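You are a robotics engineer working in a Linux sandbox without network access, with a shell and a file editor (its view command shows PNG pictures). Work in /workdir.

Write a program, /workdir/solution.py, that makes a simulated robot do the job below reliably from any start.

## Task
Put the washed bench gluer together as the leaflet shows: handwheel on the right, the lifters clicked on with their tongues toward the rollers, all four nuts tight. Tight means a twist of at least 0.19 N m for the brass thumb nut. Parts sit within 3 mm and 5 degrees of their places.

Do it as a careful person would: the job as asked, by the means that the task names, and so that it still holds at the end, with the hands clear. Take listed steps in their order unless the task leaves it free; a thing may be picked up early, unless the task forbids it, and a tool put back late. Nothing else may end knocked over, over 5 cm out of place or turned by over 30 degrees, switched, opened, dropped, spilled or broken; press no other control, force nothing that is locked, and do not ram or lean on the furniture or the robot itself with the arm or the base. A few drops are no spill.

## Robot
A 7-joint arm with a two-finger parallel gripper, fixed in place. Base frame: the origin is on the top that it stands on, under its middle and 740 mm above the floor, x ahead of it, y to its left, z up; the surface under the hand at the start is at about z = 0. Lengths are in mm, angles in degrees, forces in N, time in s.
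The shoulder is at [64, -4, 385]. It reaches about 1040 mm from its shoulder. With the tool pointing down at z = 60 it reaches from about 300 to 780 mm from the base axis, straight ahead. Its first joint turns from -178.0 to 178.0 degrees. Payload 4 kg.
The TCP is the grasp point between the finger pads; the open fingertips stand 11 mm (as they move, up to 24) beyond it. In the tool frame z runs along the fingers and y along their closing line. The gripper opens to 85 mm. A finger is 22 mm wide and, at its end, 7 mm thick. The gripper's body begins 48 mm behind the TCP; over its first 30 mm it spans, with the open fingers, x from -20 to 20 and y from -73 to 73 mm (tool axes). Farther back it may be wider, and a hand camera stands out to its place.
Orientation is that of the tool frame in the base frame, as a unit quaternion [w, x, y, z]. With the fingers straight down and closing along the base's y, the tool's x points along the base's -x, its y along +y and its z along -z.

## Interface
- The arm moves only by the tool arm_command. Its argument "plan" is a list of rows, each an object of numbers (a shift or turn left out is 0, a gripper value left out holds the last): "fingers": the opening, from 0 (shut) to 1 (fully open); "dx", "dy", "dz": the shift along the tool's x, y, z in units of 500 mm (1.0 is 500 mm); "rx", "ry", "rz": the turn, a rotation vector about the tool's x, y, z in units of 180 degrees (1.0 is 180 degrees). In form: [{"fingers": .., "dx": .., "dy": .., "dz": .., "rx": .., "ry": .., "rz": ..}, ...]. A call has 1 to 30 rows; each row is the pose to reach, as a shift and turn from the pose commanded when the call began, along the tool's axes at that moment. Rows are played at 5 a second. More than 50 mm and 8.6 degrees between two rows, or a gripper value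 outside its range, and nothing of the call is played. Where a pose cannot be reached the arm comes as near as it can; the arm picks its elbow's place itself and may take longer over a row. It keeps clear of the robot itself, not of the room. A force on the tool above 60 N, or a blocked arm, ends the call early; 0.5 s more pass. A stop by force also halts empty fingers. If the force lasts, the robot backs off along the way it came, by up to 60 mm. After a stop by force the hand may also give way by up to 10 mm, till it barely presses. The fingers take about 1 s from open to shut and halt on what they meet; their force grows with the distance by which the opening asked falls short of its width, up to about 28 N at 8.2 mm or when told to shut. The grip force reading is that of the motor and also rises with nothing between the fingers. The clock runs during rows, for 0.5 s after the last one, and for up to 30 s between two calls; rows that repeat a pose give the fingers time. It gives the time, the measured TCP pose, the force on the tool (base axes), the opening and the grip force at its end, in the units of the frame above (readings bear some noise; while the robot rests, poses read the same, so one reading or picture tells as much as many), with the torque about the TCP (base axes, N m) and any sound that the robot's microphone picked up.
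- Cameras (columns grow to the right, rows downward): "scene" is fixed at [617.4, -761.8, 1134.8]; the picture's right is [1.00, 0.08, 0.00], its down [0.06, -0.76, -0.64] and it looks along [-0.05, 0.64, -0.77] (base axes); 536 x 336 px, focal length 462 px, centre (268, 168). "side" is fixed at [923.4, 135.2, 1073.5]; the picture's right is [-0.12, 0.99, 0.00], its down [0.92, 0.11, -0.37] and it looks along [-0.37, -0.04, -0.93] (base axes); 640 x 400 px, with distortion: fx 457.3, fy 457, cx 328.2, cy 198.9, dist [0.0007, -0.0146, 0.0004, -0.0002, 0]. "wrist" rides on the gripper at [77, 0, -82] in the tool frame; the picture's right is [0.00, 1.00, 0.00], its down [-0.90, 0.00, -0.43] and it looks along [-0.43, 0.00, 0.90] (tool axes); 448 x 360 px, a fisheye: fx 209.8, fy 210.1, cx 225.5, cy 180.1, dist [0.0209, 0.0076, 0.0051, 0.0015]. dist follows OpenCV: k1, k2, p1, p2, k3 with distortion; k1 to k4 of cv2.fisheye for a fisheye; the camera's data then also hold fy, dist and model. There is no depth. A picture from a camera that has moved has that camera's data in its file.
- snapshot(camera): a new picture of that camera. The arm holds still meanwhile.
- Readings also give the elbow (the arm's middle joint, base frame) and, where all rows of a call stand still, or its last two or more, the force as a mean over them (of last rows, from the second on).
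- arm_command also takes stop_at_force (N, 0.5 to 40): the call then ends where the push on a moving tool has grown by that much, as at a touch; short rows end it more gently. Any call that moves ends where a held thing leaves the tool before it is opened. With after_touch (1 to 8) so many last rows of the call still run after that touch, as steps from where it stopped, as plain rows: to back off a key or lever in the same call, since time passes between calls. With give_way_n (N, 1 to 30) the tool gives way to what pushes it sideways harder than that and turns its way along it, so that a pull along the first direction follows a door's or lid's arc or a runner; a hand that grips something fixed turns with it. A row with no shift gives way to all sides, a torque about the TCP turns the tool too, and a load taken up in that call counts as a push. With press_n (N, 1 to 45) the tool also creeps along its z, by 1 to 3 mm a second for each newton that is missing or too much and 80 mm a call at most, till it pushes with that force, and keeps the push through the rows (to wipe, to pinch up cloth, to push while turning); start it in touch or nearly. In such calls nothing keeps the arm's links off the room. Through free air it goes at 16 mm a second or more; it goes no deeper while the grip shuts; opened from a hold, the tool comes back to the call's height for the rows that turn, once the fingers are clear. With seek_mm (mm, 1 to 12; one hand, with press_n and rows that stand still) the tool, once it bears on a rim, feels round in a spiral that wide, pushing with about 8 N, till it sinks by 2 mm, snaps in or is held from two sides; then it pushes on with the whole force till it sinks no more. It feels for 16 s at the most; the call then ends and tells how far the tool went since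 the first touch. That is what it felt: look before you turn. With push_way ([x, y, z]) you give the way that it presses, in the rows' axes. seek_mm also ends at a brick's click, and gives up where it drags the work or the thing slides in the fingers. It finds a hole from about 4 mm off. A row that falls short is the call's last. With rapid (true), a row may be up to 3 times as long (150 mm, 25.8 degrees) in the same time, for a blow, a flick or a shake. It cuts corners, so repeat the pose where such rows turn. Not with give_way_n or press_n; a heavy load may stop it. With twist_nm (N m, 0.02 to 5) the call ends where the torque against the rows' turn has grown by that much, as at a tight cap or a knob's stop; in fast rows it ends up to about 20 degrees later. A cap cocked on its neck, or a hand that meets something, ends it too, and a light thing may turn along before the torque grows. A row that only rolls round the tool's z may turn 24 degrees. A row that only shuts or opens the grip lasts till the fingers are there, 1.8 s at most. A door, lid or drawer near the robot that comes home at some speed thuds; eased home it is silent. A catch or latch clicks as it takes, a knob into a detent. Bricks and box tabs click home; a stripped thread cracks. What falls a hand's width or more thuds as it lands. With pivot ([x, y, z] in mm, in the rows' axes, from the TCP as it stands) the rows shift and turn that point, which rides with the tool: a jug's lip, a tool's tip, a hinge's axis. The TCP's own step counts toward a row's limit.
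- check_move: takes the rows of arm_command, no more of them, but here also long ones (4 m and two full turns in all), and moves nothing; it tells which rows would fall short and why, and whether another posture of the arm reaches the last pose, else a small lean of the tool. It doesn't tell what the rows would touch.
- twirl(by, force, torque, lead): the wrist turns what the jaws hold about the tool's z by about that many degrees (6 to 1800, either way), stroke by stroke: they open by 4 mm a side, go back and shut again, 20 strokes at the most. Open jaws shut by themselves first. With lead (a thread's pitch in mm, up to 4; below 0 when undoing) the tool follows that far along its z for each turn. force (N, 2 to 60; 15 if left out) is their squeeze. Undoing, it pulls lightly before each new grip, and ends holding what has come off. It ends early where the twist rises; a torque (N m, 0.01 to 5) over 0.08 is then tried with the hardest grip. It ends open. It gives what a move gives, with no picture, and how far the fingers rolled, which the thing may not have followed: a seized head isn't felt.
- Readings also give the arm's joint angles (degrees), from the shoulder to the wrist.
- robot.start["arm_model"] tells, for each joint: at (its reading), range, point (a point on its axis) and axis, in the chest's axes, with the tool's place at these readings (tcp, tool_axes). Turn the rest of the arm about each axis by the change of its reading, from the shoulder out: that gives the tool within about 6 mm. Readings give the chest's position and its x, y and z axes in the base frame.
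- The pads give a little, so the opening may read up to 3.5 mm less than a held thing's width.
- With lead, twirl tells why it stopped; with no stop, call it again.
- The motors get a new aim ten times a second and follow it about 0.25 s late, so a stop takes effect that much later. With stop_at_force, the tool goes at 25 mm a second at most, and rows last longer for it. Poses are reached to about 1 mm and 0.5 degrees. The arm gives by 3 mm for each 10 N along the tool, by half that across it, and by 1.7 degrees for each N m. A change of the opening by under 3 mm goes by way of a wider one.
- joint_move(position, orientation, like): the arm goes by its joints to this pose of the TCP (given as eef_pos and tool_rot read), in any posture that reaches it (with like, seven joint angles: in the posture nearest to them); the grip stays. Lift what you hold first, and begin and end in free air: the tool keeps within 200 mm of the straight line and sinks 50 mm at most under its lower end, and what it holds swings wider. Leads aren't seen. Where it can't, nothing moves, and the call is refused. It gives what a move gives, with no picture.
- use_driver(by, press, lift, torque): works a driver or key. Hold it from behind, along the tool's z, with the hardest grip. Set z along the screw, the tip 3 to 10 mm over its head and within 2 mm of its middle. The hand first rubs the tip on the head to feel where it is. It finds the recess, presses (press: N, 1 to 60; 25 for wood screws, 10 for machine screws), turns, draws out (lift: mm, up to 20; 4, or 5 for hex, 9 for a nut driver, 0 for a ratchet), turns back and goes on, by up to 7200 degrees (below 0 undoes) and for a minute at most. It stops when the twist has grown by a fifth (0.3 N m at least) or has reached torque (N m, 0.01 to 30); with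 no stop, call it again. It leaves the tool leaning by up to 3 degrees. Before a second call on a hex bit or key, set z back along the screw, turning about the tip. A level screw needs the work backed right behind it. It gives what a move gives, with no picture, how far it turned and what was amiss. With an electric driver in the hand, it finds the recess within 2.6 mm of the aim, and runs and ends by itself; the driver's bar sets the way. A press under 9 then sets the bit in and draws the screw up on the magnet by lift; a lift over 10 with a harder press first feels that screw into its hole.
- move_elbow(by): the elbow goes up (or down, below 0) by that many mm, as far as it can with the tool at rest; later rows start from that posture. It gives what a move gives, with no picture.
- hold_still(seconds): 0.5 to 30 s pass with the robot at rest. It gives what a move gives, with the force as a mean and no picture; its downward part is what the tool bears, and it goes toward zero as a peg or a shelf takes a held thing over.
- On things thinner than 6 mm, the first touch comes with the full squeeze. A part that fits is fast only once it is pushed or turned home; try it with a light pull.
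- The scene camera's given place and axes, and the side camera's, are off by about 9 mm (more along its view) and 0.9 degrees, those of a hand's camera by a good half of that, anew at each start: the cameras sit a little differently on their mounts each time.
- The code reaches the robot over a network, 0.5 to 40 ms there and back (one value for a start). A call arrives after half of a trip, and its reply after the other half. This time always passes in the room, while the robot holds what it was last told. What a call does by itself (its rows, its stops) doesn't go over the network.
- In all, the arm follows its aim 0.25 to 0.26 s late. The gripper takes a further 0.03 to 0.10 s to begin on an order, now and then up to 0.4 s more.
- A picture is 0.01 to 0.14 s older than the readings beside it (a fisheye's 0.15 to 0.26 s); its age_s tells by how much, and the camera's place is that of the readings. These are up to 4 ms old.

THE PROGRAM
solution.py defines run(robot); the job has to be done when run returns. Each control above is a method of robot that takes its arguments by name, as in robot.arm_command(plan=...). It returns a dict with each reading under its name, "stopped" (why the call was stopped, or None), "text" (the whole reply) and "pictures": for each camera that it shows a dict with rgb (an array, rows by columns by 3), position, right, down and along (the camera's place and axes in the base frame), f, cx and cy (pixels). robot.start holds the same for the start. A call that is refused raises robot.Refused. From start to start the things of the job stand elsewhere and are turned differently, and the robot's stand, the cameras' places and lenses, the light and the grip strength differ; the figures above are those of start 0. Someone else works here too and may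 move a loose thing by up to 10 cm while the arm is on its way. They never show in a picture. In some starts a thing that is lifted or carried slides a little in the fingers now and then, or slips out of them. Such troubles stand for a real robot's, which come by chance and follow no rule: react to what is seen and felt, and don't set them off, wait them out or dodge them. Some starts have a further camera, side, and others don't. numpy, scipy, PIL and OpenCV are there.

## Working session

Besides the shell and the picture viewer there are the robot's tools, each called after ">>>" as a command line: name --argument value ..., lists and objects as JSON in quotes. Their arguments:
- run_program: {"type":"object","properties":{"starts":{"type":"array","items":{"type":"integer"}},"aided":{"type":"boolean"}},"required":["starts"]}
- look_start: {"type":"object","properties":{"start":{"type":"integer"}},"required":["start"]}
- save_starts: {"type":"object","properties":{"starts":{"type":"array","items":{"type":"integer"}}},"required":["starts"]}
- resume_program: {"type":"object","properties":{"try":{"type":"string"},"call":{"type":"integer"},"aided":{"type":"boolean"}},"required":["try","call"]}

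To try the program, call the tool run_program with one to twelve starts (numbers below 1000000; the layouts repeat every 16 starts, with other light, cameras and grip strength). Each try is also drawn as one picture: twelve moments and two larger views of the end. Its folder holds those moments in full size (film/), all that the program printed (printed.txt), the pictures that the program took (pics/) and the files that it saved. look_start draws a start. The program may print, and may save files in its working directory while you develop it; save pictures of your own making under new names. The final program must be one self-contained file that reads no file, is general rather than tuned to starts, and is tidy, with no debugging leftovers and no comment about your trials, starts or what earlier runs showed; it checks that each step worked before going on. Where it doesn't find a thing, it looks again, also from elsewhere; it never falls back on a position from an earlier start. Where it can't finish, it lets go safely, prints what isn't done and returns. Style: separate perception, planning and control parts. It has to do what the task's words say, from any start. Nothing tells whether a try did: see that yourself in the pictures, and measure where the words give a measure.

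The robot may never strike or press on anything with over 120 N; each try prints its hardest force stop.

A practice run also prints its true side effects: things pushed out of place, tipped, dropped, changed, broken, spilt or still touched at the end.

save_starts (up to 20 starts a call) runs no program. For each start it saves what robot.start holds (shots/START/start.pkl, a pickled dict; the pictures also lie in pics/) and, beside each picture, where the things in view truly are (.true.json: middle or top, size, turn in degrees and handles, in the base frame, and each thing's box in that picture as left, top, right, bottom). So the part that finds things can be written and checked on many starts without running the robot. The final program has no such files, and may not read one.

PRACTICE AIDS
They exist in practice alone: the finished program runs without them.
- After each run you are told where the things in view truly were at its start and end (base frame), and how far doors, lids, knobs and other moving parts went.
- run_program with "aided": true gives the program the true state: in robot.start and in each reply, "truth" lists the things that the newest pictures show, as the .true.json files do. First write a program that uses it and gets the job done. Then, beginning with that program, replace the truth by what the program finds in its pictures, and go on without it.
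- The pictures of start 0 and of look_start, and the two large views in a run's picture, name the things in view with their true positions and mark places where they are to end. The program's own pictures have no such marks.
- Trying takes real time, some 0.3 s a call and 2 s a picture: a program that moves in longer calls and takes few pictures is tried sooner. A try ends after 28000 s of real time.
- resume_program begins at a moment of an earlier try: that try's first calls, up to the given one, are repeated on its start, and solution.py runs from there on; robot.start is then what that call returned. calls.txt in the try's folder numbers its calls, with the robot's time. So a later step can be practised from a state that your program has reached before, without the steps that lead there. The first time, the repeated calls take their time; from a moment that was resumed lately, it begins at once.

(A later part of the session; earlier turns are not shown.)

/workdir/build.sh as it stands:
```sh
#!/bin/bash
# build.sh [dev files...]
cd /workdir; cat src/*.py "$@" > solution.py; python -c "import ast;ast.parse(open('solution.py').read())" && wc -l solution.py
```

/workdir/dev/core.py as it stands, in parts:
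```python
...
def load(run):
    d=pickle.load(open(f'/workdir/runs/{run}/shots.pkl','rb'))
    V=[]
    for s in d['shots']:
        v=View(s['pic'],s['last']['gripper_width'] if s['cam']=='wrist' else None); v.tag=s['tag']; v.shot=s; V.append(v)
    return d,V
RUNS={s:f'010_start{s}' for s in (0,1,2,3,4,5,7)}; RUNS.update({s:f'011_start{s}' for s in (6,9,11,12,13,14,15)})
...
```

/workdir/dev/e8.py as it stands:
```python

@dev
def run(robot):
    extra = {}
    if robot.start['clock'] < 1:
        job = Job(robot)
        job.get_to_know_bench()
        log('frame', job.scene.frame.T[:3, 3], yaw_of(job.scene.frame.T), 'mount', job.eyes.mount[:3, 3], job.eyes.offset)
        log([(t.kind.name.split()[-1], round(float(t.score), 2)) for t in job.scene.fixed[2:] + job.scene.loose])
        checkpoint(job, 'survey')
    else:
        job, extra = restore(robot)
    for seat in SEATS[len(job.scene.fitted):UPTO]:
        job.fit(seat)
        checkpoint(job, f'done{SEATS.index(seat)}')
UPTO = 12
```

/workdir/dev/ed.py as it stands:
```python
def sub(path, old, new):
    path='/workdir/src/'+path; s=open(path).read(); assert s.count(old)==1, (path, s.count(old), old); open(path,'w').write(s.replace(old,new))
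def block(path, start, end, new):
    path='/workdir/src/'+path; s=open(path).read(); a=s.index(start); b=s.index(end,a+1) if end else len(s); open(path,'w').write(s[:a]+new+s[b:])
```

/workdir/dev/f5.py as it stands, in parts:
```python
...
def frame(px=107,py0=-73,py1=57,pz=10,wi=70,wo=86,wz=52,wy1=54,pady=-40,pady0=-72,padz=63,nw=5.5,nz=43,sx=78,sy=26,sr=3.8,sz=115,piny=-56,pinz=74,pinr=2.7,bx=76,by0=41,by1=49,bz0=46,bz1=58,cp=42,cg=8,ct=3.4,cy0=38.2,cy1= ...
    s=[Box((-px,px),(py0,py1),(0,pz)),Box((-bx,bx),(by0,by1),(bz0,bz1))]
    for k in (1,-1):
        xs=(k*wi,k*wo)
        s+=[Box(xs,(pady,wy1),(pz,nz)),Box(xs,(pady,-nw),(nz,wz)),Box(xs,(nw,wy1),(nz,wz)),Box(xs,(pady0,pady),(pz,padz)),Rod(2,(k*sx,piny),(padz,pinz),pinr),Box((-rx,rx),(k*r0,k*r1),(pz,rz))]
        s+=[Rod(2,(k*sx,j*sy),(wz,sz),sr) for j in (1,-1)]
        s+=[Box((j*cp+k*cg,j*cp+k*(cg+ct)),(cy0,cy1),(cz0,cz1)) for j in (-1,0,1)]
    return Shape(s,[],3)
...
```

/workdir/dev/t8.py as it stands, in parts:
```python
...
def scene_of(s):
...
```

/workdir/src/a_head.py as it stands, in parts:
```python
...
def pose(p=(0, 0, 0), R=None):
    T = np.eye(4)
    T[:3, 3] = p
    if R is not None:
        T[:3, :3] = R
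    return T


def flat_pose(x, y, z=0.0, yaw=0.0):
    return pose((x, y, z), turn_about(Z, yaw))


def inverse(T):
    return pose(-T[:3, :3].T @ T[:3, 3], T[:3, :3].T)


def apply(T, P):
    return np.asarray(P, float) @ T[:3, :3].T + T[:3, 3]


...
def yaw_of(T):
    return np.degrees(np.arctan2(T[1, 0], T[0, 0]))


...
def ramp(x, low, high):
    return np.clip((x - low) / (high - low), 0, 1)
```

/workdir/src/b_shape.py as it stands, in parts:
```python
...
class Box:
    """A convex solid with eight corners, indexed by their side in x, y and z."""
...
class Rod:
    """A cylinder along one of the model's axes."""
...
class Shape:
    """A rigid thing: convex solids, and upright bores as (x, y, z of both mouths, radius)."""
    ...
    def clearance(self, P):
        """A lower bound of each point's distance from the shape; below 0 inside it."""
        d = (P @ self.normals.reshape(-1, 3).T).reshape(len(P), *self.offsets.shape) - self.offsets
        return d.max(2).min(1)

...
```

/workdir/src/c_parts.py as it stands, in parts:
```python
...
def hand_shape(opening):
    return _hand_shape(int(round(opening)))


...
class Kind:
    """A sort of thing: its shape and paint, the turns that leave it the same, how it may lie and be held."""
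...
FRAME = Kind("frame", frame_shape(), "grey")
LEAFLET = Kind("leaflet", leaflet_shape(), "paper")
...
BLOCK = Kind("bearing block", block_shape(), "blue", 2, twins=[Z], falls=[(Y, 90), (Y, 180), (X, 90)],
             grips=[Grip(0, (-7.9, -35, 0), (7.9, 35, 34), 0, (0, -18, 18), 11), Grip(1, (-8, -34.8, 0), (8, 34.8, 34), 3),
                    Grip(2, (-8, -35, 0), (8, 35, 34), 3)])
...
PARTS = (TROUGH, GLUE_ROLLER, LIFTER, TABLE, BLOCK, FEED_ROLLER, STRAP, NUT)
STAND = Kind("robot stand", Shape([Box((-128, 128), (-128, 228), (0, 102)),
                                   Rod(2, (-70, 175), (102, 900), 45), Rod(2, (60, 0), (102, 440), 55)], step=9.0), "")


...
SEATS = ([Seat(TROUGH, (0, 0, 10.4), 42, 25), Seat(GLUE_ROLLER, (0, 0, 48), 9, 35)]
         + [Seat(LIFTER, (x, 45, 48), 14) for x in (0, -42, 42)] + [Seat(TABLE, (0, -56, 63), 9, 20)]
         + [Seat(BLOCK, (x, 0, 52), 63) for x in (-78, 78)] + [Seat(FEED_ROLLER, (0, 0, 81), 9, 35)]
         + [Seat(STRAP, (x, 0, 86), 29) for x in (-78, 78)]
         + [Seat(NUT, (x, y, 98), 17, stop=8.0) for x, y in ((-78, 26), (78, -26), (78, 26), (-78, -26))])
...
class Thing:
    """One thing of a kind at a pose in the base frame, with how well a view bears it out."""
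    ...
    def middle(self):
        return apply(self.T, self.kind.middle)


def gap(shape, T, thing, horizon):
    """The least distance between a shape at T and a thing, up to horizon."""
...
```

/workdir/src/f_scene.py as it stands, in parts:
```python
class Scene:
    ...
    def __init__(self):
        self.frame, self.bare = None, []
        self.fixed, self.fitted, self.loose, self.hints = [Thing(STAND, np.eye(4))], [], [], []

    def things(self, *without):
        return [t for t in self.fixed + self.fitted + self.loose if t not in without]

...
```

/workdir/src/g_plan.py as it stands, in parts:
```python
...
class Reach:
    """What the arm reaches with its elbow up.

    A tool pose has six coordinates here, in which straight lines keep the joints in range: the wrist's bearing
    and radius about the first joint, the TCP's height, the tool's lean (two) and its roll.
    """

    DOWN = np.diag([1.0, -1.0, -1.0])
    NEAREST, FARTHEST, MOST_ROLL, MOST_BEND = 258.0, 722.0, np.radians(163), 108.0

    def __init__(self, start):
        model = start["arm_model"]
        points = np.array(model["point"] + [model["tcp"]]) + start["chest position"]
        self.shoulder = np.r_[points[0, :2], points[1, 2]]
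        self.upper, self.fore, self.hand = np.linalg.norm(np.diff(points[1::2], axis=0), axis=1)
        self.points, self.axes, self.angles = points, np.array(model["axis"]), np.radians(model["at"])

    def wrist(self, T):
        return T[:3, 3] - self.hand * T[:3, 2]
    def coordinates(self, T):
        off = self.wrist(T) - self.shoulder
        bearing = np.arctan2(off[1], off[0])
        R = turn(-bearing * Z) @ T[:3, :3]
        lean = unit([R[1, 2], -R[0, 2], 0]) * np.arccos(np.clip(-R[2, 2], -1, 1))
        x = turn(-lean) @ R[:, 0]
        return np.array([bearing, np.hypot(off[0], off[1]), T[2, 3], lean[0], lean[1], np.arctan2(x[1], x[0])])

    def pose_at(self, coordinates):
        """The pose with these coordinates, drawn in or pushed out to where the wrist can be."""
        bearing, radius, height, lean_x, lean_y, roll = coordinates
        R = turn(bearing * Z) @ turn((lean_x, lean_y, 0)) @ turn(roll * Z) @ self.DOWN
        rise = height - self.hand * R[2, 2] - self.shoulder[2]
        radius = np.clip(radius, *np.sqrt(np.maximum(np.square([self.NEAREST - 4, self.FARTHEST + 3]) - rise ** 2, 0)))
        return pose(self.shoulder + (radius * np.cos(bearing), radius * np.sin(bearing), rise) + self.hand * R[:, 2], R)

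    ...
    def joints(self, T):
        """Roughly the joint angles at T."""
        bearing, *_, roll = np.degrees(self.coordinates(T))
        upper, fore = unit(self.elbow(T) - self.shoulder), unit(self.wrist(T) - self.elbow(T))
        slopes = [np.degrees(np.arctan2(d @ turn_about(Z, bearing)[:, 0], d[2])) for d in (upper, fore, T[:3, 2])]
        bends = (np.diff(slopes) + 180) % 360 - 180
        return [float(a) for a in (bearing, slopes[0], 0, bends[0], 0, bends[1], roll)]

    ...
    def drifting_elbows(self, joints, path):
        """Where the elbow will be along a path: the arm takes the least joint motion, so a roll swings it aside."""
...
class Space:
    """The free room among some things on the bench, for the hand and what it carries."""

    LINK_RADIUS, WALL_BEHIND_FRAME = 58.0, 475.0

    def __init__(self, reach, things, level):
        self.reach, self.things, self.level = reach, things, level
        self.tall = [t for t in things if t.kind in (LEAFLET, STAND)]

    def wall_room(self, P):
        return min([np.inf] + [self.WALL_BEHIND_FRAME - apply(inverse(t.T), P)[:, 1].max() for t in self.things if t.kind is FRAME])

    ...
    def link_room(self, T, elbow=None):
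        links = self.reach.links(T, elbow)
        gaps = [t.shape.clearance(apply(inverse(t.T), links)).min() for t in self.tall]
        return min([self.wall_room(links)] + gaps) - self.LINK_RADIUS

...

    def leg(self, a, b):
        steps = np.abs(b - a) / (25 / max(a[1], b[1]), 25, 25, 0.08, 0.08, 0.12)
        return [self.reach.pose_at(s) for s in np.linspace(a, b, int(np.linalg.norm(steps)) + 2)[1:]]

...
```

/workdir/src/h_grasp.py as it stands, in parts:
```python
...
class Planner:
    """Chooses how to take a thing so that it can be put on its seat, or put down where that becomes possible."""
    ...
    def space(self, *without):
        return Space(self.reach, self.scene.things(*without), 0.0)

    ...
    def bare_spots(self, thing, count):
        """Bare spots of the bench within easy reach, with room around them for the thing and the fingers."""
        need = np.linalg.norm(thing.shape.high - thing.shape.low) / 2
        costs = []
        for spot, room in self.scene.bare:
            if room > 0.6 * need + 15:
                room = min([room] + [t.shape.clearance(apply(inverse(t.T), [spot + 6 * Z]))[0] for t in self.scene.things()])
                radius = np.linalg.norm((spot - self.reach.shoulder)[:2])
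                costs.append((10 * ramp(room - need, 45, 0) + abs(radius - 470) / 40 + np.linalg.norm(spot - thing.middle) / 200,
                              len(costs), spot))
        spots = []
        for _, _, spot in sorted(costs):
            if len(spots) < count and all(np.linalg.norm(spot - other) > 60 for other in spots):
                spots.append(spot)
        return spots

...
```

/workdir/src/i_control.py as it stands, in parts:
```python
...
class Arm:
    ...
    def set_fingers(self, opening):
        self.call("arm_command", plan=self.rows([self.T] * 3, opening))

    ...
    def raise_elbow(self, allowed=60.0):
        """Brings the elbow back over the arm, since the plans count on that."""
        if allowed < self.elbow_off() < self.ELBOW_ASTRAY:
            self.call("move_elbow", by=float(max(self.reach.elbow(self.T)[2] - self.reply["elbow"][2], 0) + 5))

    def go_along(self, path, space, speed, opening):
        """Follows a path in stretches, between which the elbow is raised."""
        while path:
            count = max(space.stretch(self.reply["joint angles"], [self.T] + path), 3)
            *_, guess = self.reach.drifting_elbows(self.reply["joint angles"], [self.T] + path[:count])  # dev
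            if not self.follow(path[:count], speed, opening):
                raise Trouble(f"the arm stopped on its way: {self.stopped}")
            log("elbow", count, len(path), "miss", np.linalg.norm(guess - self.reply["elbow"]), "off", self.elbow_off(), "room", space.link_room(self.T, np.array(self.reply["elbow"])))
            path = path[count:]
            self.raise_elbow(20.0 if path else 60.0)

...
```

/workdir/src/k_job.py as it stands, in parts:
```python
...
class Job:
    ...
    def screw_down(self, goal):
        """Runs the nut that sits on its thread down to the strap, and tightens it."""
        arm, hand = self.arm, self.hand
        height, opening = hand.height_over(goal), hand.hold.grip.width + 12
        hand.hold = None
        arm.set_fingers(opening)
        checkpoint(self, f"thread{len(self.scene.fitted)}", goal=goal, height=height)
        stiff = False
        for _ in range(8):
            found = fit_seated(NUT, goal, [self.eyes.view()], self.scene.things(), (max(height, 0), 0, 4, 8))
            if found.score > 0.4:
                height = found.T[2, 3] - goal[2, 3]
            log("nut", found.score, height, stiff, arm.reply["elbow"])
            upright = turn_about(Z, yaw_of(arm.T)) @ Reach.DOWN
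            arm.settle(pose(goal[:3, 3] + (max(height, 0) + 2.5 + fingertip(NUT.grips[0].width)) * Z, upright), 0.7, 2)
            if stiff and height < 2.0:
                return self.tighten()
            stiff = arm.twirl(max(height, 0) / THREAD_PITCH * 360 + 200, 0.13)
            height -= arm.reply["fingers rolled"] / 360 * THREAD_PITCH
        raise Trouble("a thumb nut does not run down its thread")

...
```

```bash
cd /workdir; ls runs | tail -8; for s in 0 5 15; do echo == $s; grep -E "twirl|nut " runs/023_start$s/log.txt | cut -c1-330 | tail -12; done; cat dev/t8.py; cat dev/core.py | head -70
```

```text
020_start1
021_start1
022_start1
023_start0
023_start15
023_start3
023_start5
024_start3
== 0
[473] hover thumb nut [661.52 199.82   5.8 ] moved 0.48 0.0 score 0.9
[495] nut 0.91 7.39 False [274.0, 142.4, 720.2]
   [498] twirl 0 {'by': 1800.0, 'force': 60, 'torque': 0.13, 'lead': 1.25} t=818.3 p=[418.1, 157.6, 129.9] f=[0.1, -0.1, -0.5] m=[0.0, 0.03, -0.01] w=38.3 q7=-162 fingers rolled: 820.0 | strokes: 6
[500] nut 0.9 4.2 False [232.4, 245.1, 676.1]
   [503] twirl 0 {'by': 1408.940845218217, 'force': 60, 'torque': 0.13, 'lead': 1.25} t=884.8 p=[417.3, 157.6, 126.3] f=[1.0, -0.3, 0.2] m=[-0.01, -0.02, -0.02] w=37.6 q7=-161 fingers rolled: 720.0 | strokes: 5
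[505] nut 0.91 1.81 False [233.7, 256.2, 671.2]
   [508] twirl 0 {'by': 721.4902966409991, 'force': 60, 'torque': 0.13, 'lead': 1.25} t=958.1 p=[417.2, 158.0, 125.0] f=[0.0, -0.6, 0.4] m=[-0.04, 0.0, -0.05] w=37.6 q7=-39 fingers rolled: 604.0 | strokes: 6 | stopped: the twist at the wrist rose to the torque asked for
[510] nut 0.78 -0.62 True [283.3, 129.3, 719.5]
   [514] twirl 0 {'by': 90.0, 'force': 60, 'torque': 0.38, 'lead': 1.25} t=978.2 p=[418.2, 157.3, 124.8] f=[0.5, -0.3, 0.2] m=[-0.02, 0.01, -0.04] w=37.6 q7=-43 fingers rolled: 46.0 | strokes: 2 | stopped: the twist at the wrist rose to the torque asked for
   [515] twirl 0 {'by': 45.0, 'force': 60, 'torque': 0.2, 'lead': 1.25} t=990.9 p=[418.9, 157.0, 125.0] f=[0.1, 0.1, -0.3] m=[-0.01, 0.01, 0.01] w=37.6 q7=-43 fingers rolled: 1.0 | strokes: 2 | stopped: the twist at the wrist rose to the torque asked for
== 5
[408] hover thumb nut [643.43 305.65   5.95] moved 0.11 0.0 score 0.9
[428] nut 0.92 7.69 False [266.3, 154.9, 720.8]
   [431] twirl 0 {'by': 1800.0, 'force': 60, 'torque': 0.13, 'lead': 1.25} t=701.6 p=[417.8, 157.8, 129.5] f=[-0.1, 0.1, 0.5] m=[-0.01, 0.0, -0.01] w=37.4 q7=-170 fingers rolled: 830.0 | strokes: 6
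[433] nut 0.75 4.01 False [228.2, 258.7, 666.4]
   [435] twirl 0 {'by': 1354.860430047478, 'force': 60, 'torque': 0.13, 'lead': 1.25} t=766.6 p=[418.0, 157.8, 125.7] f=[0.6, 0.6, 0.6] m=[-0.03, 0.0, -0.01] w=37.4 q7=-160 fingers rolled: 710.0 | strokes: 5
[437] nut 0.88 2.18 False [230.7, 258.5, 671.5]
   [439] twirl 0 {'by': 828.1992587920122, 'force': 60, 'torque': 0.13, 'lead': 1.25} t=839.0 p=[417.7, 157.8, 124.5] f=[0.1, 0.2, -0.7] m=[-0.01, 0.0, 0.01] w=37.4 q7=-41 fingers rolled: 605.0 | strokes: 6 | stopped: the twist at the wrist rose to the torque asked for
[441] nut 0.83 -0.16 True [285.6, 131.8, 713.9]
   [444] twirl 0 {'by': 90.0, 'force': 60, 'torque': 0.38, 'lead': 1.25} t=851.0 p=[417.6, 157.4, 124.5] f=[0.2, 0.8, 0.7] m=[0.01, 0.01, -0.01] w=36.8 q7=-105 fingers rolled: 90.0 | strokes: 2
   [445] twirl 0 {'by': 45.0, 'force': 60, 'torque': 0.2, 'lead': 1.25} t=864.1 p=[417.4, 157.4, 124.5] f=[0.3, 0.7, -0.2] m=[0.01, -0.02, 0.01] w=37.4 q7=-115 fingers rolled: 10.0 | strokes: 2 | stopped: the twist at the wrist rose to the torque asked for
== 15
[498] hover thumb nut [618.92 137.62   5.99] moved 0.58 0.01 score 0.88
[518] nut 0.91 7.74 False [247.2, 128.5, 740.1]
   [521] twirl 0 {'by': 1800.0, 'force': 60, 'torque': 0.13, 'lead': 1.25} t=871.5 p=[347.2, 86.9, 128.9] f=[-0.5, 0.0, 0.0] m=[-0.01, 0.03, -0.02] w=37.2 q7=-164 fingers rolled: 830.0 | strokes: 6
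[523] nut 0.85 4.46 False [230.6, 223.3, 697.1]
   [525] twirl 0 {'by': 1485.7966019103005, 'force': 60, 'torque': 0.13, 'lead': 1.25} t=937.0 p=[346.3, 87.6, 126.7] f=[0.7, 0.6, -0.2] m=[0.05, 0.02, -0.02] w=37.2 q7=-164 fingers rolled: 720.0 | strokes: 5
[527] nut 0.89 2.45 False [238.9, 225.1, 695.4]
   [529] twirl 0 {'by': 906.2707663048654, 'force': 60, 'torque': 0.13, 'lead': 1.25} t=1009.3 p=[347.6, 87.1, 124.4] f=[0.0, 0.3, -0.4] m=[0.02, -0.04, -0.03] w=37.2 q7=-41 fingers rolled: 605.0 | strokes: 6 | stopped: the twist at the wrist rose to the torque asked for
[531] nut 0.89 0.58 True [267.8, 100.4, 735.0]
   [535] twirl 0 {'by': 90.0, 'force': 60, 'torque': 0.38, 'lead': 1.25} t=1021.5 p=[347.1, 87.3, 124.8] f=[0.9, -0.1, -0.4] m=[0.02, -0.03, -0.03] w=36.7 q7=-99 fingers rolled: 90.0 | strokes: 2
   [536] twirl 0 {'by': 45.0, 'force': 60, 'torque': 0.2, 'lead': 1.25} t=1034.9 p=[346.9, 87.0, 124.8] f=[-0.2, -1.3, -0.7] m=[-0.02, -0.01, -0.03] w=37.1 q7=-109 fingers rolled: 2.0 | strokes: 2 | stopped: the twist at the wrist rose to the torque asked for
from core import *
def scene_of(s):
    st=pickle.load(open(f'/workdir/shots/{s}/start.pkl','rb'))
    tr=truths(s); u=[]
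    for t in tr:
        if not any(o['name']==t['name'] and np.linalg.norm(np.subtract(o['centre'],t['centre']))<6 for o in u): u.append(t)
    sc=Scene()
    if s in RUNS:
        d,V,F,mount,offset=calibrated(RUNS[s]); u=all_truth(d)
    else: return None,None
    sc.frame=F; sc.fixed.append(F)
    for t in u:
        if t['name'] in KINDS:
            th=true_thing(t)
            if th.kind is GLUE_ROLLER: th.T=th.T@pose((-5.75,0,0))
            (sc.fixed if th.kind is LEAFLET else sc.loose).append(th)
    sc.map_bare_bench(V)
    return sc,Reach(st)
def lean(T): return degrees_apart(T[:3,2],-Z)
for s in map(int,sys.argv[1:]):
    sc,reach=scene_of(s); pl=Planner(reach,sc); out=[]
    for seat in SEATS:
        t0=time.time(); c=[t for t in sc.loose if t.kind is seat.kind]
        if not c: out.append('none'); continue
        th=c[0]; txt=seat.kind.name.split()[-1][:4]+':'
        if pl.in_the_way(th): txt+='UNDER '
        if gap(th.shape,shifted(th.T,10*Z),sc.fixed[0],5)<3: txt+='STAND '
        for k in range(3):
            p=pl.to_seat(th,seat)
            if p: txt+=f'g{th.kind.grips.index(p[0].grip)} l{lean(p[0].tool):.0f}/{lean(p[1]@inverse(p[0].in_hand)):.0f} c{p[0].cost:.0f}'; break
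            p=pl.to_bench(th)
            if not p: txt+='FAIL'; break
            txt+=f'stage(r{np.linalg.norm(th.middle[:2]):.0f} l{lean(p[0].tool):.0f} c{p[0].cost:.0f}) '; th.T=p[1]
        out.append(txt+(f' {time.time()-t0:.0f}s' if time.time()-t0>4 else ''))
        sc.loose.remove(th); sc.fitted.append(Thing(th.kind,sc.frame.T@seat.place))
    print(s,len(sc.bare),' | '.join(out),flush=True)
import glob, pickle, json, time, sys, os
os.environ['OMP_NUM_THREADS']='1'; os.environ['OPENBLAS_NUM_THREADS']='1'
for _f in sorted(glob.glob('/workdir/src/*.py')): exec(compile(open(_f).read(),_f,'exec'))
np.set_printoptions(suppress=True,precision=2,linewidth=170)
from vw import save, grid
def draw(view,things,scale=1.0,color=(255,40,0),im=None):
    if im is None: im=cv2.resize(view.rgb.astype(np.uint8),None,fx=scale,fy=scale,interpolation=cv2.INTER_CUBIC)
    for t in things:
        P,_,w=visible_edges(t.shape,t.T,view,())
        for u in (view.project(apply(t.T,P))+.5)*scale-.5: cv2.circle(im,tuple((u*8).round().astype(int)),4,color,-1,cv2.LINE_AA,3)
    return im
def truths(s):
    seen={}
    for f in glob.glob(f'/workdir/shots/{s}/pics/*.true.json'):
        for t in json.load(open(f))['things']: seen[(t['name'],tuple(t['centre']))]=t
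    return list(seen.values())
def load(run):
    d=pickle.load(open(f'/workdir/runs/{run}/shots.pkl','rb'))
    V=[]
    for s in d['shots']:
        v=View(s['pic'],s['last']['gripper_width'] if s['cam']=='wrist' else None); v.tag=s['tag']; v.shot=s; V.append(v)
    return d,V
RUNS={s:f'010_start{s}' for s in (0,1,2,3,4,5,7)}; RUNS.update({s:f'011_start{s}' for s in (6,9,11,12,13,14,15)})
def calibrated(run):
    d,V=load(run); cache=f'/workdir/runs/{run}/cal.pkl'
    if os.path.exists(cache): T,mount,offset,tone=pickle.load(open(cache,'rb'))
    else:
        start=[View(p,85 if c=='wrist' else None) for c,p in d['start']['pictures'].items()]
        F=find_frame(V[0],guess_frames(start,(300,0),800)[0][:3,3]); tone=bench_tone_around(V[0],F)
        offset=np.median([np.array(v.shot['last']['eef_pos'])-v.tool[:3,3] for v in V],0)
        S=[F]; mount,T=solve_mount(S,offset)
        for v in V[2:]+V[1:2]:
            v.correct(mount,offset,5)
            if evidence(FRAME.shape,T,[v])[2]<.6: continue
            f=sight_frame(v,T)
            if f.score>.6: S.append(f); mount,T=solve_mount(S,offset)
            else: print('weak',v.tag,f.score)
        pickle.dump((T,mount,offset,tone),open(cache,'wb'))
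    for v in V: v.bench=tone; v.correct(mount,offset)
    return d,V,Thing(FRAME,T),mount,offset
def all_truth(d):
    seen={}
    for tr in [d['start'].get('truth')]+[s['truth'] for s in d['shots']]:
        for t in tr or []: seen[(t['name'],tuple(np.round(np.array(t['centre'])/8)))]=t
    out=[]
    for t in seen.values():
        if not any(o['name']==t['name'] and np.linalg.norm(np.subtract(o['centre'],t['centre']))<6 for o in out): out.append(t)
    return out
KINDS={'glue trough':TROUGH,'brass glue roller':GLUE_ROLLER,'rubber feed roller':FEED_ROLLER,'blue bearing block':BLOCK,'black top strap':STRAP,'feed table':TABLE,'brass thumb nut':NUT,'white sheet lifter':LIFTER,'roller rest':ROLLER_REST,'feed table rest':TABLE_REST,'leaflet':LEAFLET}
def true_thing(t):
    k=KINDS[t['name']]; yaw=t['yaw']+(90 if k.spin is X else 0)
    return Thing(k,flat_pose(*t['centre'],yaw)@pose(-k.middle*(k is not GLUE_ROLLER)))
def zoom(v,things,centre,width,size=300):
    c=v.project(np.array([centre],float))[0]; k=size/(width*v.focus[0]/np.linalg.norm(v.eye-centre))
    M=np.array([[k,0,size/2-k*c[0]],[0,k,size/2-k*c[1]]]); im=cv2.warpAffine(v.rgb,M,(size,size),flags=cv2.INTER_CUBIC).clip(0,255).astype(np.uint8)
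    for n,t in enumerate(things):
        P,_,w=visible_edges(t.shape,t.T,v,())
        for u in v.project(apply(t.T,P))*k+M[:,2]: cv2.circle(im,tuple((u*8).round().astype(int)),5,[(255,0,0),(0,255,0),(0,120,255)][n%3],-1,cv2.LINE_AA,3)
    return im
def _rec():
    if 'restore' not in globals(): exec(compile(open('/workdir/dev/rec.py').read(),'rec','exec'),globals())
def ckpt(path):
    _rec(); f=open(sorted(glob.glob('/workdir/runs/'+path))[-1],'rb'); pickle.load(f); return _U(f).load()
def shot(run,n,job=None):
    job=job or ckpt(run+'/c_*survey.pkl')[0]
    s=pickle.load(open(f'/workdir/runs/{run}/s_{n:04d}.pkl','rb')); v=View(s['pic'],s['last']['gripper_width'],job.eyes.tone); v.correct(job.eyes.mount,job.eyes.offset); v.shot=s; return v
```

```bash
cd /workdir/dev; cat > p1.py <<'EOF'
from ed import *
sub('c_parts.py','''STAND = Kind("robot stand", Shape([Box((-128, 128), (-128, 228), (0, 102)),
                                   Rod(2, (-70, 175), (102, 900), 45), Rod(2, (60, 0), (102, 440), 55)], step=9.0), "")
''','''STAND = Kind("robot's stand", Shape([Box((-128, 128), (-128, 228), (0, 102)), Rod(2, (60, 0), (102, 440), 55)], step=9.0), "")
POST = Kind("robot's post", Shape([Rod(2, (0, 0), (102, 130), 45), Rod(2, (0, 0), (130, 900), 30)], step=9.0), "")
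''')
sub('f_scene.py','''        self.fixed, self.fitted, self.loose, self.hints = [Thing(STAND, np.eye(4))], [], [], []
''','''        self.fixed = [Thing(STAND, np.eye(4)), Thing(POST, flat_pose(-70, 175))]
        self.fitted, self.loose, self.hints = [], [], []
''')
sub('g_plan.py','''    NEAREST, FARTHEST, MOST_ROLL, MOST_BEND = 258.0, 722.0, np.radians(163), 108.0
''','''    NEAREST, FARTHEST, MOST_ROLL, MOST_BEND = 258.0, 722.0, np.radians(163), 108.0
    LINK_RADII = np.r_[np.full(5, 95.0), np.linspace(95, 58, 8)]
''')
block('g_plan.py','    LINK_RADIUS, WALL','    def leg(','''    WALL_BEHIND_FRAME = 475.0

    def __init__(self, reach, things, level):
        self.reach, self.things, self.level = reach, things, level
        self.tall = [t for t in things if t.kind in (LEAFLET, POST)]
        self.frames = [inverse(t.T) for t in things if t.kind is FRAME]

    def wall_gaps(self, P):
        return self.WALL_BEHIND_FRAME - apply(self.frames[0], P)[:, 1] if self.frames else np.full(len(P), 1e3)

    def room(self, shape, T, horizon):
        corners = apply(T, shape.corners)
        least = min(horizon, corners[:, 2].min() - self.level, self.wall_gaps(corners).min())
        return min([least] + [gap(shape, T, thing, horizon) for thing in self.things])

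    def link_gaps(self, T, elbow=None):
        """The gaps between the arm's links and each of the wall and the tall things."""
        links = self.reach.links(T, elbow)
        gaps = [self.wall_gaps(links)] + [t.shape.clearance(apply(inverse(t.T), links)) for t in self.tall]
        return (np.array(gaps) - self.reach.LINK_RADII).min(1)

    def arm_room(self, T, opening, horizon, load=None):
        """The least gap around the hand, the arm, and a load given as (shape, pose in the tool frame)."""
        least = min(self.room(hand_shape(opening), T, horizon), self.link_gaps(T).min())
        return least if load is None else min(least, self.room(load[0], T @ load[1], horizon))

    def stretch(self, joints, path):
        """How many steps of a path can be gone before the drifting elbow must be brought back over the arm."""
        for i, (T, elbow) in enumerate(zip(path[1:], self.reach.drifting_elbows(joints, path))):
            if (np.linalg.norm(elbow - self.reach.elbow(T)) > 170
                    or (self.link_gaps(T, elbow) < np.minimum(45.0, self.link_gaps(T) - 12)).any()):
                return i
        return len(path) - 1

''')
sub('i_control.py','space.link_room(self.T, np.array(self.reply["elbow"]))','space.link_gaps(self.T, np.array(self.reply["elbow"]))')
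EOF
python p1.py; grep -n "STAND\|link_room\|fixed\[" ../src/*.py e8.py
cat > t12.py <<'EOF'
from core import *
exec(open('t8.py').read().split('def lean')[0].split('\n',1)[1])
for s in sorted(RUNS):
    sc,reach=scene_of(s); sp=Space(reach,sc.things(),0); out=[]
    for seat in SEATS[-4:]:
        p=apply(sc.frame.T@seat.place,27*Z); c=reach.coordinates(pose(p,Reach.DOWN))
        def at(r): return reach.pose_at(np.r_[c[:5],np.radians(r)])
        g=[]
        for a,b in ((0,0.1),(0,-160),(0,160),(0,-80),(0,80)):
            path=[at(r) for r in np.linspace(a,b,20)]
            *_,e=reach.drifting_elbows(reach.joints(path[0]),path)
            g.append(sp.link_gaps(path[-1],e))
        out.append(g)
    g=np.min(out,0)
    print(s,sc.frame.T[:2,3].round(),round(yaw_of(sc.frame.T)),'wall',g[:,0].round(),'post',g[:,1].round(),'leaf',g[:,-1].round())
EOF
python t12.py
```

```text
../src/c_parts.py:161:STAND = Kind("robot's stand", Shape([Box((-128, 128), (-128, 228), (0, 102)), Rod(2, (60, 0), (102, 440), 55)], step=9.0), "")
../src/f_scene.py:11:        self.fixed = [Thing(STAND, np.eye(4)), Thing(POST, flat_pose(-70, 175))]
e8.py:9:        log([(t.kind.name.split()[-1], round(float(t.score), 2)) for t in job.scene.fixed[2:] + job.scene.loose])
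0 [492. 194.] 45 wall [250. 171. 305. 222. 278.] post [143.  92. 194. 120. 167.] leaf [138. 123. 120. 135. 133.]
1 [365. 310.] -180 wall [143. 190.  94. 168. 119.] post [ 86.  23. 150.  57. 116.] leaf [148. 133. 130. 145. 144.]
2 [414. 310.] 180 wall [140. 191.  92. 165. 116.] post [ 97.  35. 160.  68. 127.] leaf [140. 125. 122. 137. 135.]
3 [ 443. -145.] 135 wall [248. 306. 156. 276. 219.] post [175. 157. 209. 167. 184.] leaf [152. 181. 133. 152. 147.]
4 [492. 194.] 45 wall [250. 171. 306. 222. 278.] post [143.  92. 194. 119. 166.] leaf [138. 123. 176. 135. 146.]
5 [492. 195.] 45 wall [251. 171. 306. 223. 279.] post [143.  92. 194. 119. 166.] leaf [138. 123. 140. 135. 133.]
6 [415. 310.] -180 wall [142. 192.  93. 167. 117.] post [ 97.  35. 160.  68. 127.] leaf [141. 126. 123. 138. 136.]
7 [491. 195.] 45 wall [251. 171. 306. 222. 279.] post [143.  92. 194. 119. 166.] leaf [138. 123. 123. 135. 133.]
9 [415. 310.] 180 wall [141. 191.  92. 166. 116.] post [ 98.  35. 160.  68. 128.] leaf [140. 125. 122. 137. 135.]
11 [415. 260.] 180 wall [178. 233. 125. 205. 152.] post [105.  44. 167.  77. 134.] leaf [146. 131. 128. 143. 141.]
12 [415. 310.] -180 wall [141. 192.  92. 166. 116.] post [ 98.  35. 160.  68. 128.] leaf [139. 125. 122. 137. 135.]
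13 [415. 310.] -180 wall [142. 192.  93. 167. 117.] post [ 98.  35. 161.  68. 128.] leaf [140. 125. 122. 137. 135.]
14 [ 310. -415.] 90 wall [185. 239. 134. 212. 159.] post [204. 204. 210. 203. 207.] leaf [136. 121. 118. 133. 131.]
15 [421. 123.] 45 wall [252. 166. 307. 223. 278.] post [144.  91. 184. 119. 160.] leaf [157. 141. 138. 154. 152.]
```

```bash
cd /workdir/dev; (python t8.py 0 1 2 3 4 5 6 > /tmp/a.txt &  python t8.py 7 9 11 12 13 14 15 > /tmp/b.txt; wait); cat /tmp/a.txt /tmp/b.txt | cut -c1-420
```

```text
0 1049 trou:g0 l0/0 c1 | roll:g0 l15/0 c2 | lift:g0 l0/0 c3 | lift:g0 l0/0 c3 | lift:g0 l0/0 c4 | tabl:g1 l0/0 c1 | bloc:g0 l0/0 c1 | bloc:g0 l0/0 c2 | roll:g0 l18/10 c3 | stra:stage(r879 l30 c5) g1 l0/0 c4 | stra:g1 l0/0 c4 | nut:g0 l0/0 c1 | nut:g0 l0/0 c2 | nut:stage(r836 l20 c3) g0 l0/0 c1 | nut:stage(r953 l40 c7) g0 l0/0 c1
1 1094 trou:g0 l10/10 c4 | roll:g0 l0/0 c1 | lift:g0 l0/0 c3 | lift:g0 l0/0 c3 | lift:g0 l0/0 c3 | tabl:g2 l0/0 c1 | bloc:g0 l0/0 c1 | bloc:stage(r365 l30 c8) stage(r460 l30 c8) stage(r482 l30 c8)  5s | roll:g0 l0/0 c0 | stra:g1 l0/0 c4 | stra:stage(r330 l30 c4) stage(r460 l30 c4) stage(r485 l30 c4)  4s | nut:g0 l0/0 c1 | nut:g0 l0/0 c1 | nut:g0 l0/0 c1 | nut:g0 l0/0 c1
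2 1093 trou:g1 l0/0 c1 | roll:g0 l0/0 c1 | lift:g0 l0/0 c3 | lift:g0 l0/0 c3 | lift:g0 l0/0 c3 | tabl:g1 l0/0 c1 | bloc:g0 l0/0 c3 | bloc:stage(r510 l20 c3) stage(r313 l20 c3) g0 l0/0 c2 | roll:g0 l0/0 c0 | stra:stage(r416 l20 c3) stage(r313 l20 c3) g1 l0/0 c4 | stra:g1 l0/0 c4 | nut:g0 l0/0 c1 | nut:g0 l0/0 c1 | nut:g0 l0/0 c1 | nut:g0 l0/0 c1
3 1012 trou:g0 l0/0 c1 | roll:g0 l0/0 c1 | lift:g0 l0/0 c3 | lift:g0 l0/0 c3 | lift:g0 l0/0 c3 | tabl:g1 l0/0 c1 | bloc:stage(r420 l10 c8) g0 l0/0 c1 8s | bloc:g0 l0/0 c2 | roll:g0 l0/0 c0 | stra:stage(r297 l20 c4) g1 l0/0 c4 | stra:stage(r270 l10 c2) g1 l0/0 c4 | nut:g0 l0/0 c1 | nut:g0 l0/0 c1 | nut:g0 l0/0 c1 | nut:stage(r276 l10 c2) g0 l0/0 c1
4 1043 trou:g0 l0/0 c1 | roll:g0 l15/0 c2 | lift:g0 l0/0 c3 | lift:stage(r671 l10 c3) g0 l0/0 c3 | lift:g0 l0/0 c3 | tabl:g1 l0/0 c1 | bloc:g0 l0/0 c3 | bloc:stage(r517 l30 c8) g0 l0/0 c2 13s | roll:g0 l18/10 c3 | stra:g1 l0/0 c4 | stra:stage(r861 l20 c3) g1 l0/0 c4 | nut:g0 l0/0 c1 | nut:g0 l0/0 c1 | nut:stage(r840 l20 c3) g0 l0/0 c1 | nut:stage(r900 l30 c4) g0 l0/0 c1
5 948 trou:g1 l0/0 c1 | roll:g0 l15/0 c2 | lift:g0 l0/0 c3 | lift:g0 l0/0 c3 | lift:g0 l0/0 c3 | tabl:g2 l0/0 c1 | bloc:g0 l0/0 c1 | bloc:stage(r978 l50 c12) g0 l0/0 c2 | roll:g0 l15/0 c3 | stra:g1 l0/0 c5 | stra:g1 l0/0 c4 | nut:g0 l0/0 c2 | nut:stage(r821 l10 c3) g0 l0/0 c1 | nut:g0 l0/0 c1 | nut:stage(r852 l20 c3) g0 l0/0 c1
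6 986 trou:g1 l0/0 c1 | roll:g0 l0/0 c1 | lift:FAIL 5s | lift:g0 l0/0 c3 | lift:g0 l0/0 c3 | tabl:g1 l0/0 c1 | bloc:stage(r386 l20 c3) stage(r475 l20 c3) g0 l0/0 c1 | bloc:g0 l0/0 c2 | roll:g0 l0/0 c0 | stra:g0 l0/0 c4 | stra:g1 l0/0 c4 | nut:g0 l0/0 c1 | nut:g0 l0/0 c1 | nut:g0 l0/0 c1 | nut:stage(r495 l20 c3) stage(r475 l20 c3) g0 l0/0 c1 7s
7 1074 trou:g0 l0/0 c1 | roll:g0 l15/0 c2 | lift:g0 l0/0 c3 | lift:g0 l0/0 c3 | lift:g0 l0/0 c3 | tabl:g2 l0/0 c1 | bloc:g0 l0/0 c1 | bloc:stage(r912 l30 c9) g0 l0/0 c2 | roll:g0 l15/0 c3 | stra:g1 l0/0 c4 | stra:g1 l0/0 c4 | nut:g0 l0/0 c1 | nut:stage(r788 l10 c2) g0 l0/0 c1 | nut:stage(r828 l20 c3) g0 l0/0 c1 | nut:stage(r900 l30 c4) g0 l0/0 c1
9 1009 trou:g0 l0/0 c1 | roll:g0 l0/0 c1 | lift:g0 l0/0 c3 | lift:stage(r638 l0 c0) g0 l0/0 c3 | lift:g0 l0/0 c3 | tabl:g2 l10/10 c3 | bloc:stage(r497 l10 c2) g0 l0/0 c1 | bloc:g0 l0/0 c2 | roll:g0 l0/0 c0 | stra:g1 l0/0 c4 | stra:g1 l0/0 c4 | nut:g0 l0/0 c1 | nut:g0 l0/0 c1 | nut:g0 l0/0 c1 | nut:stage(r455 l20 c3) g0 l0/0 c1
11 1058 trou:g0 l0/0 c2 | roll:g0 l0/0 c1 | lift:g0 l0/0 c3 | lift:g0 l0/0 c3 | lift:g0 l0/0 c3 | tabl:g1 l0/0 c1 | bloc:g0 l0/0 c1 | bloc:g0 l0/0 c2 | roll:g0 l0/0 c0 | stra:g1 l0/0 c4 | stra:stage(r439 l20 c3) g1 l0/0 c4 | nut:g0 l0/0 c1 | nut:g0 l0/0 c1 | nut:g0 l0/0 c1 | nut:g0 l0/0 c1
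12 857 trou:g1 l10/10 c4 | roll:g0 l10/10 c4 | lift:g0 l0/0 c3 | lift:g0 l0/0 c3 | lift:g0 l0/0 c3 | tabl:g2 l0/0 c2 | bloc:g0 l0/0 c1 | bloc:g0 l0/0 c2 | roll:g0 l0/0 c1 | stra:g0 l0/0 c4 | stra:g1 l0/0 c4 | nut:g0 l0/0 c1 | nut:g0 l0/0 c1 | nut:g0 l0/0 c1 | none
13 1077 trou:g1 l10/10 c4 | roll:g0 l0/0 c3 | lift:g0 l0/0 c3 | lift:g0 l0/0 c3 | lift:g0 l0/0 c3 | tabl:g2 l0/0 c1 | bloc:g0 l0/0 c1 | bloc:stage(r485 l30 c4) g0 l0/0 c2 | roll:g0 l0/0 c0 | stra:g1 l0/0 c4 | stra:g1 l0/0 c4 | nut:g0 l0/0 c1 | nut:g0 l0/0 c1 | nut:g0 l0/0 c1 | nut:stage(r396 l10 c2) g0 l0/0 c1
14 1254 trou:stage(r892 l40 c7) stage(r861 l30 c6) g1 l0/0 c1 | roll:g0 l10/10 c2 | lift:g0 l0/0 c4 | lift:g0 l0/0 c3 | lift:g0 l0/0 c3 | tabl:g1 l0/0 c2 | bloc:g0 l0/0 c1 | bloc:g0 l0/0 c2 | roll:g0 l10/10 c2 | stra:stage(r304 l10 c2) g1 l0/0 c4 | stra:g1 l0/0 c4 | nut:g0 l0/0 c1 | nut:g0 l0/0 c1 | nut:g0 l0/0 c1 | nut:g0 l0/0 c1
15 1019 trou:g0 l0/0 c1 | roll:g0 l15/0 c2 | lift:g0 l0/0 c3 | lift:g0 l0/0 c3 | lift:g0 l0/0 c3 | tabl:g1 l0/0 c1 | bloc:stage(r884 l30 c8) g0 l0/0 c1 | bloc:g0 l0/0 c3 | roll:STAND g0 l25/20 c5 | stra:g1 l0/0 c5 | stra:g1 l0/0 c4 | nut:g0 l0/0 c1 | nut:g0 l0/0 c1 | nut:g0 l0/0 c2 | nut:g0 l0/0 c1
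```

```bash
cd /workdir/dev; cat > t13.py <<'EOF'
from core import *
exec(open('t8.py').read().split('def lean')[0].split('\n',1)[1])
for s in map(int,sys.argv[1:]):
    sc,reach=scene_of(s); sp=Space(reach,sc.things(),0); F=inverse(sc.frame.T); print('==',s)
    for t in sc.loose:
        T=pose(t.middle+10*Z,Reach.DOWN); c=reach.coordinates(T); c[5]=0; T=reach.pose_at(c)
        g=sp.link_gaps(T)
        if g.min()<30: print(t.kind.name,t.middle.round(),'frame',apply(F,t.middle).round(),g.round())
    pl=Planner(reach,sc)
    for p in pl.bare_spots([t for t in sc.loose if t.kind is BLOCK][0],3):
        T=pose(p+10*Z,Reach.DOWN); c=reach.coordinates(T); c[5]=0; T=reach.pose_at(c)
        print('spot',p.round(),apply(F,p).round(),sp.link_gaps(T).round())
EOF
python t13.py 1 2 6 3 9
```

```text
== 1
bearing block [-72. 358.  17.] frame [437. -48.  17.] [203. -59. 137.]
top strap [  0. 330.   6.] frame [365. -20.   6.] [212. -28. 134.]
thumb nut [ 97. 427.   6.] frame [ 268. -117.    6.] [217.  19. 129.]
thumb nut [ 59. 365.   6.] frame [306. -55.   6.] [215.   6. 133.]
spot [  5. 460.   0.] [ 360. -150.    0.] [221. -18. 123.]
spot [-85. 475.   0.] [ 450. -165.    0.] [218. -52. 118.]
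spot [485. 190.   0.] [-120.  120.    0.] [132. 165. 106.]
== 2
top strap [-34. 415.   6.] frame [ 448. -104.    5.] [213. -37. 129.]
bearing block [ 15. 510.  17.] frame [ 399. -199.   16.] [221. -12. 121.]
thumb nut [ 72. 383.   6.] frame [342. -72.   5.] [214.  10. 132.]
spot [714. 100.   1.] [-300.  210.    0.] [ 96. 210.  17.]
spot [-36. 311.   1.] [450.   0.   0.] [208. -51. 131.]
spot [219. 190.   1.] [195. 120.   0.] [185. 102. 124.]
== 6
bearing block [ -2. 386.  17.] frame [416. -78.  12.] [212. -24. 136.]
thumb nut [111. 394.   6.] frame [303. -85.   1.] [216.  25. 131.]
thumb nut [ 44. 493.   6.] frame [ 370. -185.    1.] [225.  -1. 120.]
spot [-51. 473.   5.] [ 465. -165.    0.] [220. -40. 137.]
spot [114. 474.   5.] [ 300. -165.    0.] [222.  23. 122.]
spot [249. 429.   5.] [ 165. -120.    0.] [210.  67. 123.]
== 3
spot [ 592. -505.    0.] [-360.  150.    0.] [217. 251.  45.]
spot [ 432. -283.    0.] [-90. 105.   0.] [233. 232. 109.]
spot [ 561. -558.    0.] [-375.  210.    0.] [189. 254.   3.]
== 9
bearing block [ -2. 497.  17.] frame [ 417. -186.   17.] [220. -19. 190.]
feed table [  5. 364.  10.] frame [410. -53.  10.] [211. -22. 192.]
thumb nut [-24. 454.   6.] frame [ 439. -143.    6.] [217. -30. 198.]
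spot [100. 475.   0.] [ 315. -165.    0.] [222.  19. 157.]
spot [160. 400.   0.] [255. -90.   0.] [213.  42. 135.]
spot [250. 370.   0.] [165. -60.   0.] [201.  74. 128.]
```

```bash
cd /workdir/dev; cat > p2.py <<'EOF'
from ed import *
sub('g_plan.py','np.r_[np.full(5, 95.0), np.linspace(95, 58, 8)]','np.r_[np.full(5, 80.0), np.linspace(80, 58, 8)]')
sub('g_plan.py','WALL_BEHIND_FRAME = 475.0','WALL_BEHIND_FRAME = 460.0')
block('h_grasp.py','        need = np.linalg.norm(thing.shape.high','        spots = []','''        need, space, costs = np.linalg.norm(thing.shape.high - thing.shape.low) / 2, self.space(), []
        for spot, room in self.scene.bare:
            if room > 0.6 * need + 15:
                room = min([room] + [t.shape.clearance(apply(inverse(t.T), [spot + 6 * Z]))[0] for t in space.things])
                radius = np.linalg.norm((spot - self.reach.shoulder)[:2])
                cost = (10 * ramp(room - need, 45, 0) + 15 * ramp(space.link_gaps(pose(spot, Reach.DOWN)).min(), 70, 0)
                        + abs(radius - 470) / 40 + np.linalg.norm(spot - thing.middle) / 200)
                costs.append((cost, len(costs), spot))
''')
EOF
python p2.py; (python t8.py 1 2 3 > /tmp/a.txt &  python t8.py 6 9 13 14 > /tmp/b.txt; wait); cat /tmp/a.txt /tmp/b.txt | sed -E 's/\| [a-z]+:g[0-9] l[0-9]+\/[0-9]+ c[0-9]+ /|/g' | cut -c1-420
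```

```text
1 1094 trou:g0 l10/10 c4 ||||||| bloc:stage(r365 l20 c6) g0 l0/0 c2 ||| stra:stage(r330 l10 c2) g1 l0/0 c4 |||| nut:g0 l0/0 c1
2 1093 trou:g1 l0/0 c1 ||||||||| stra:stage(r416 l20 c3) g1 l0/0 c4 ||||| nut:g0 l0/0 c1
3 1012 trou:g0 l0/0 c1 |||||| bloc:stage(r420 l10 c8) g0 l0/0 c1 11s ||| stra:stage(r297 l20 c4) g1 l0/0 c4 | stra:stage(r270 l10 c2) g1 l0/0 c4 |||| nut:stage(r276 l10 c2) g0 l0/0 c1
6 986 trou:g1 l0/0 c1 || lift:stage(r644 l10 c2) g0 l0/0 c3 4s |||| bloc:stage(r386 l10 c2) g0 l0/0 c1 |||||||| nut:g0 l0/0 c1
9 1009 trou:g0 l0/0 c1 ||| lift:stage(r638 l0 c0) g0 l0/0 c3 ||||||||||| nut:stage(r455 l10 c2) g0 l0/0 c1
13 1077 trou:g1 l10/10 c4 ||||||| bloc:stage(r485 l20 c3) g0 l0/0 c2 ||||||| nut:stage(r396 l10 c2) g0 l0/0 c1
14 1254 trou:stage(r892 l40 c7) g1 l0/0 c1 ||||||||| stra:stage(r304 l10 c2) g1 l0/0 c4 ||||| nut:g0 l0/0 c1
```

```bash
cd /workdir/dev; cat > p3.py <<'EOF'
from ed import *
sub('k_job.py','''        arm.set_fingers(opening)
        checkpoint''','''        arm.set_fingers(opening)
        arm.raise_elbow(25.0)
        checkpoint''')
EOF
python p3.py; sed -i 's/job.scene.fixed\[2:\]/job.scene.fixed[3:]/' e8.py; cd ..; ./build.sh dev/rec.py dev/e8.py
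```

```text
1937 solution.py
```

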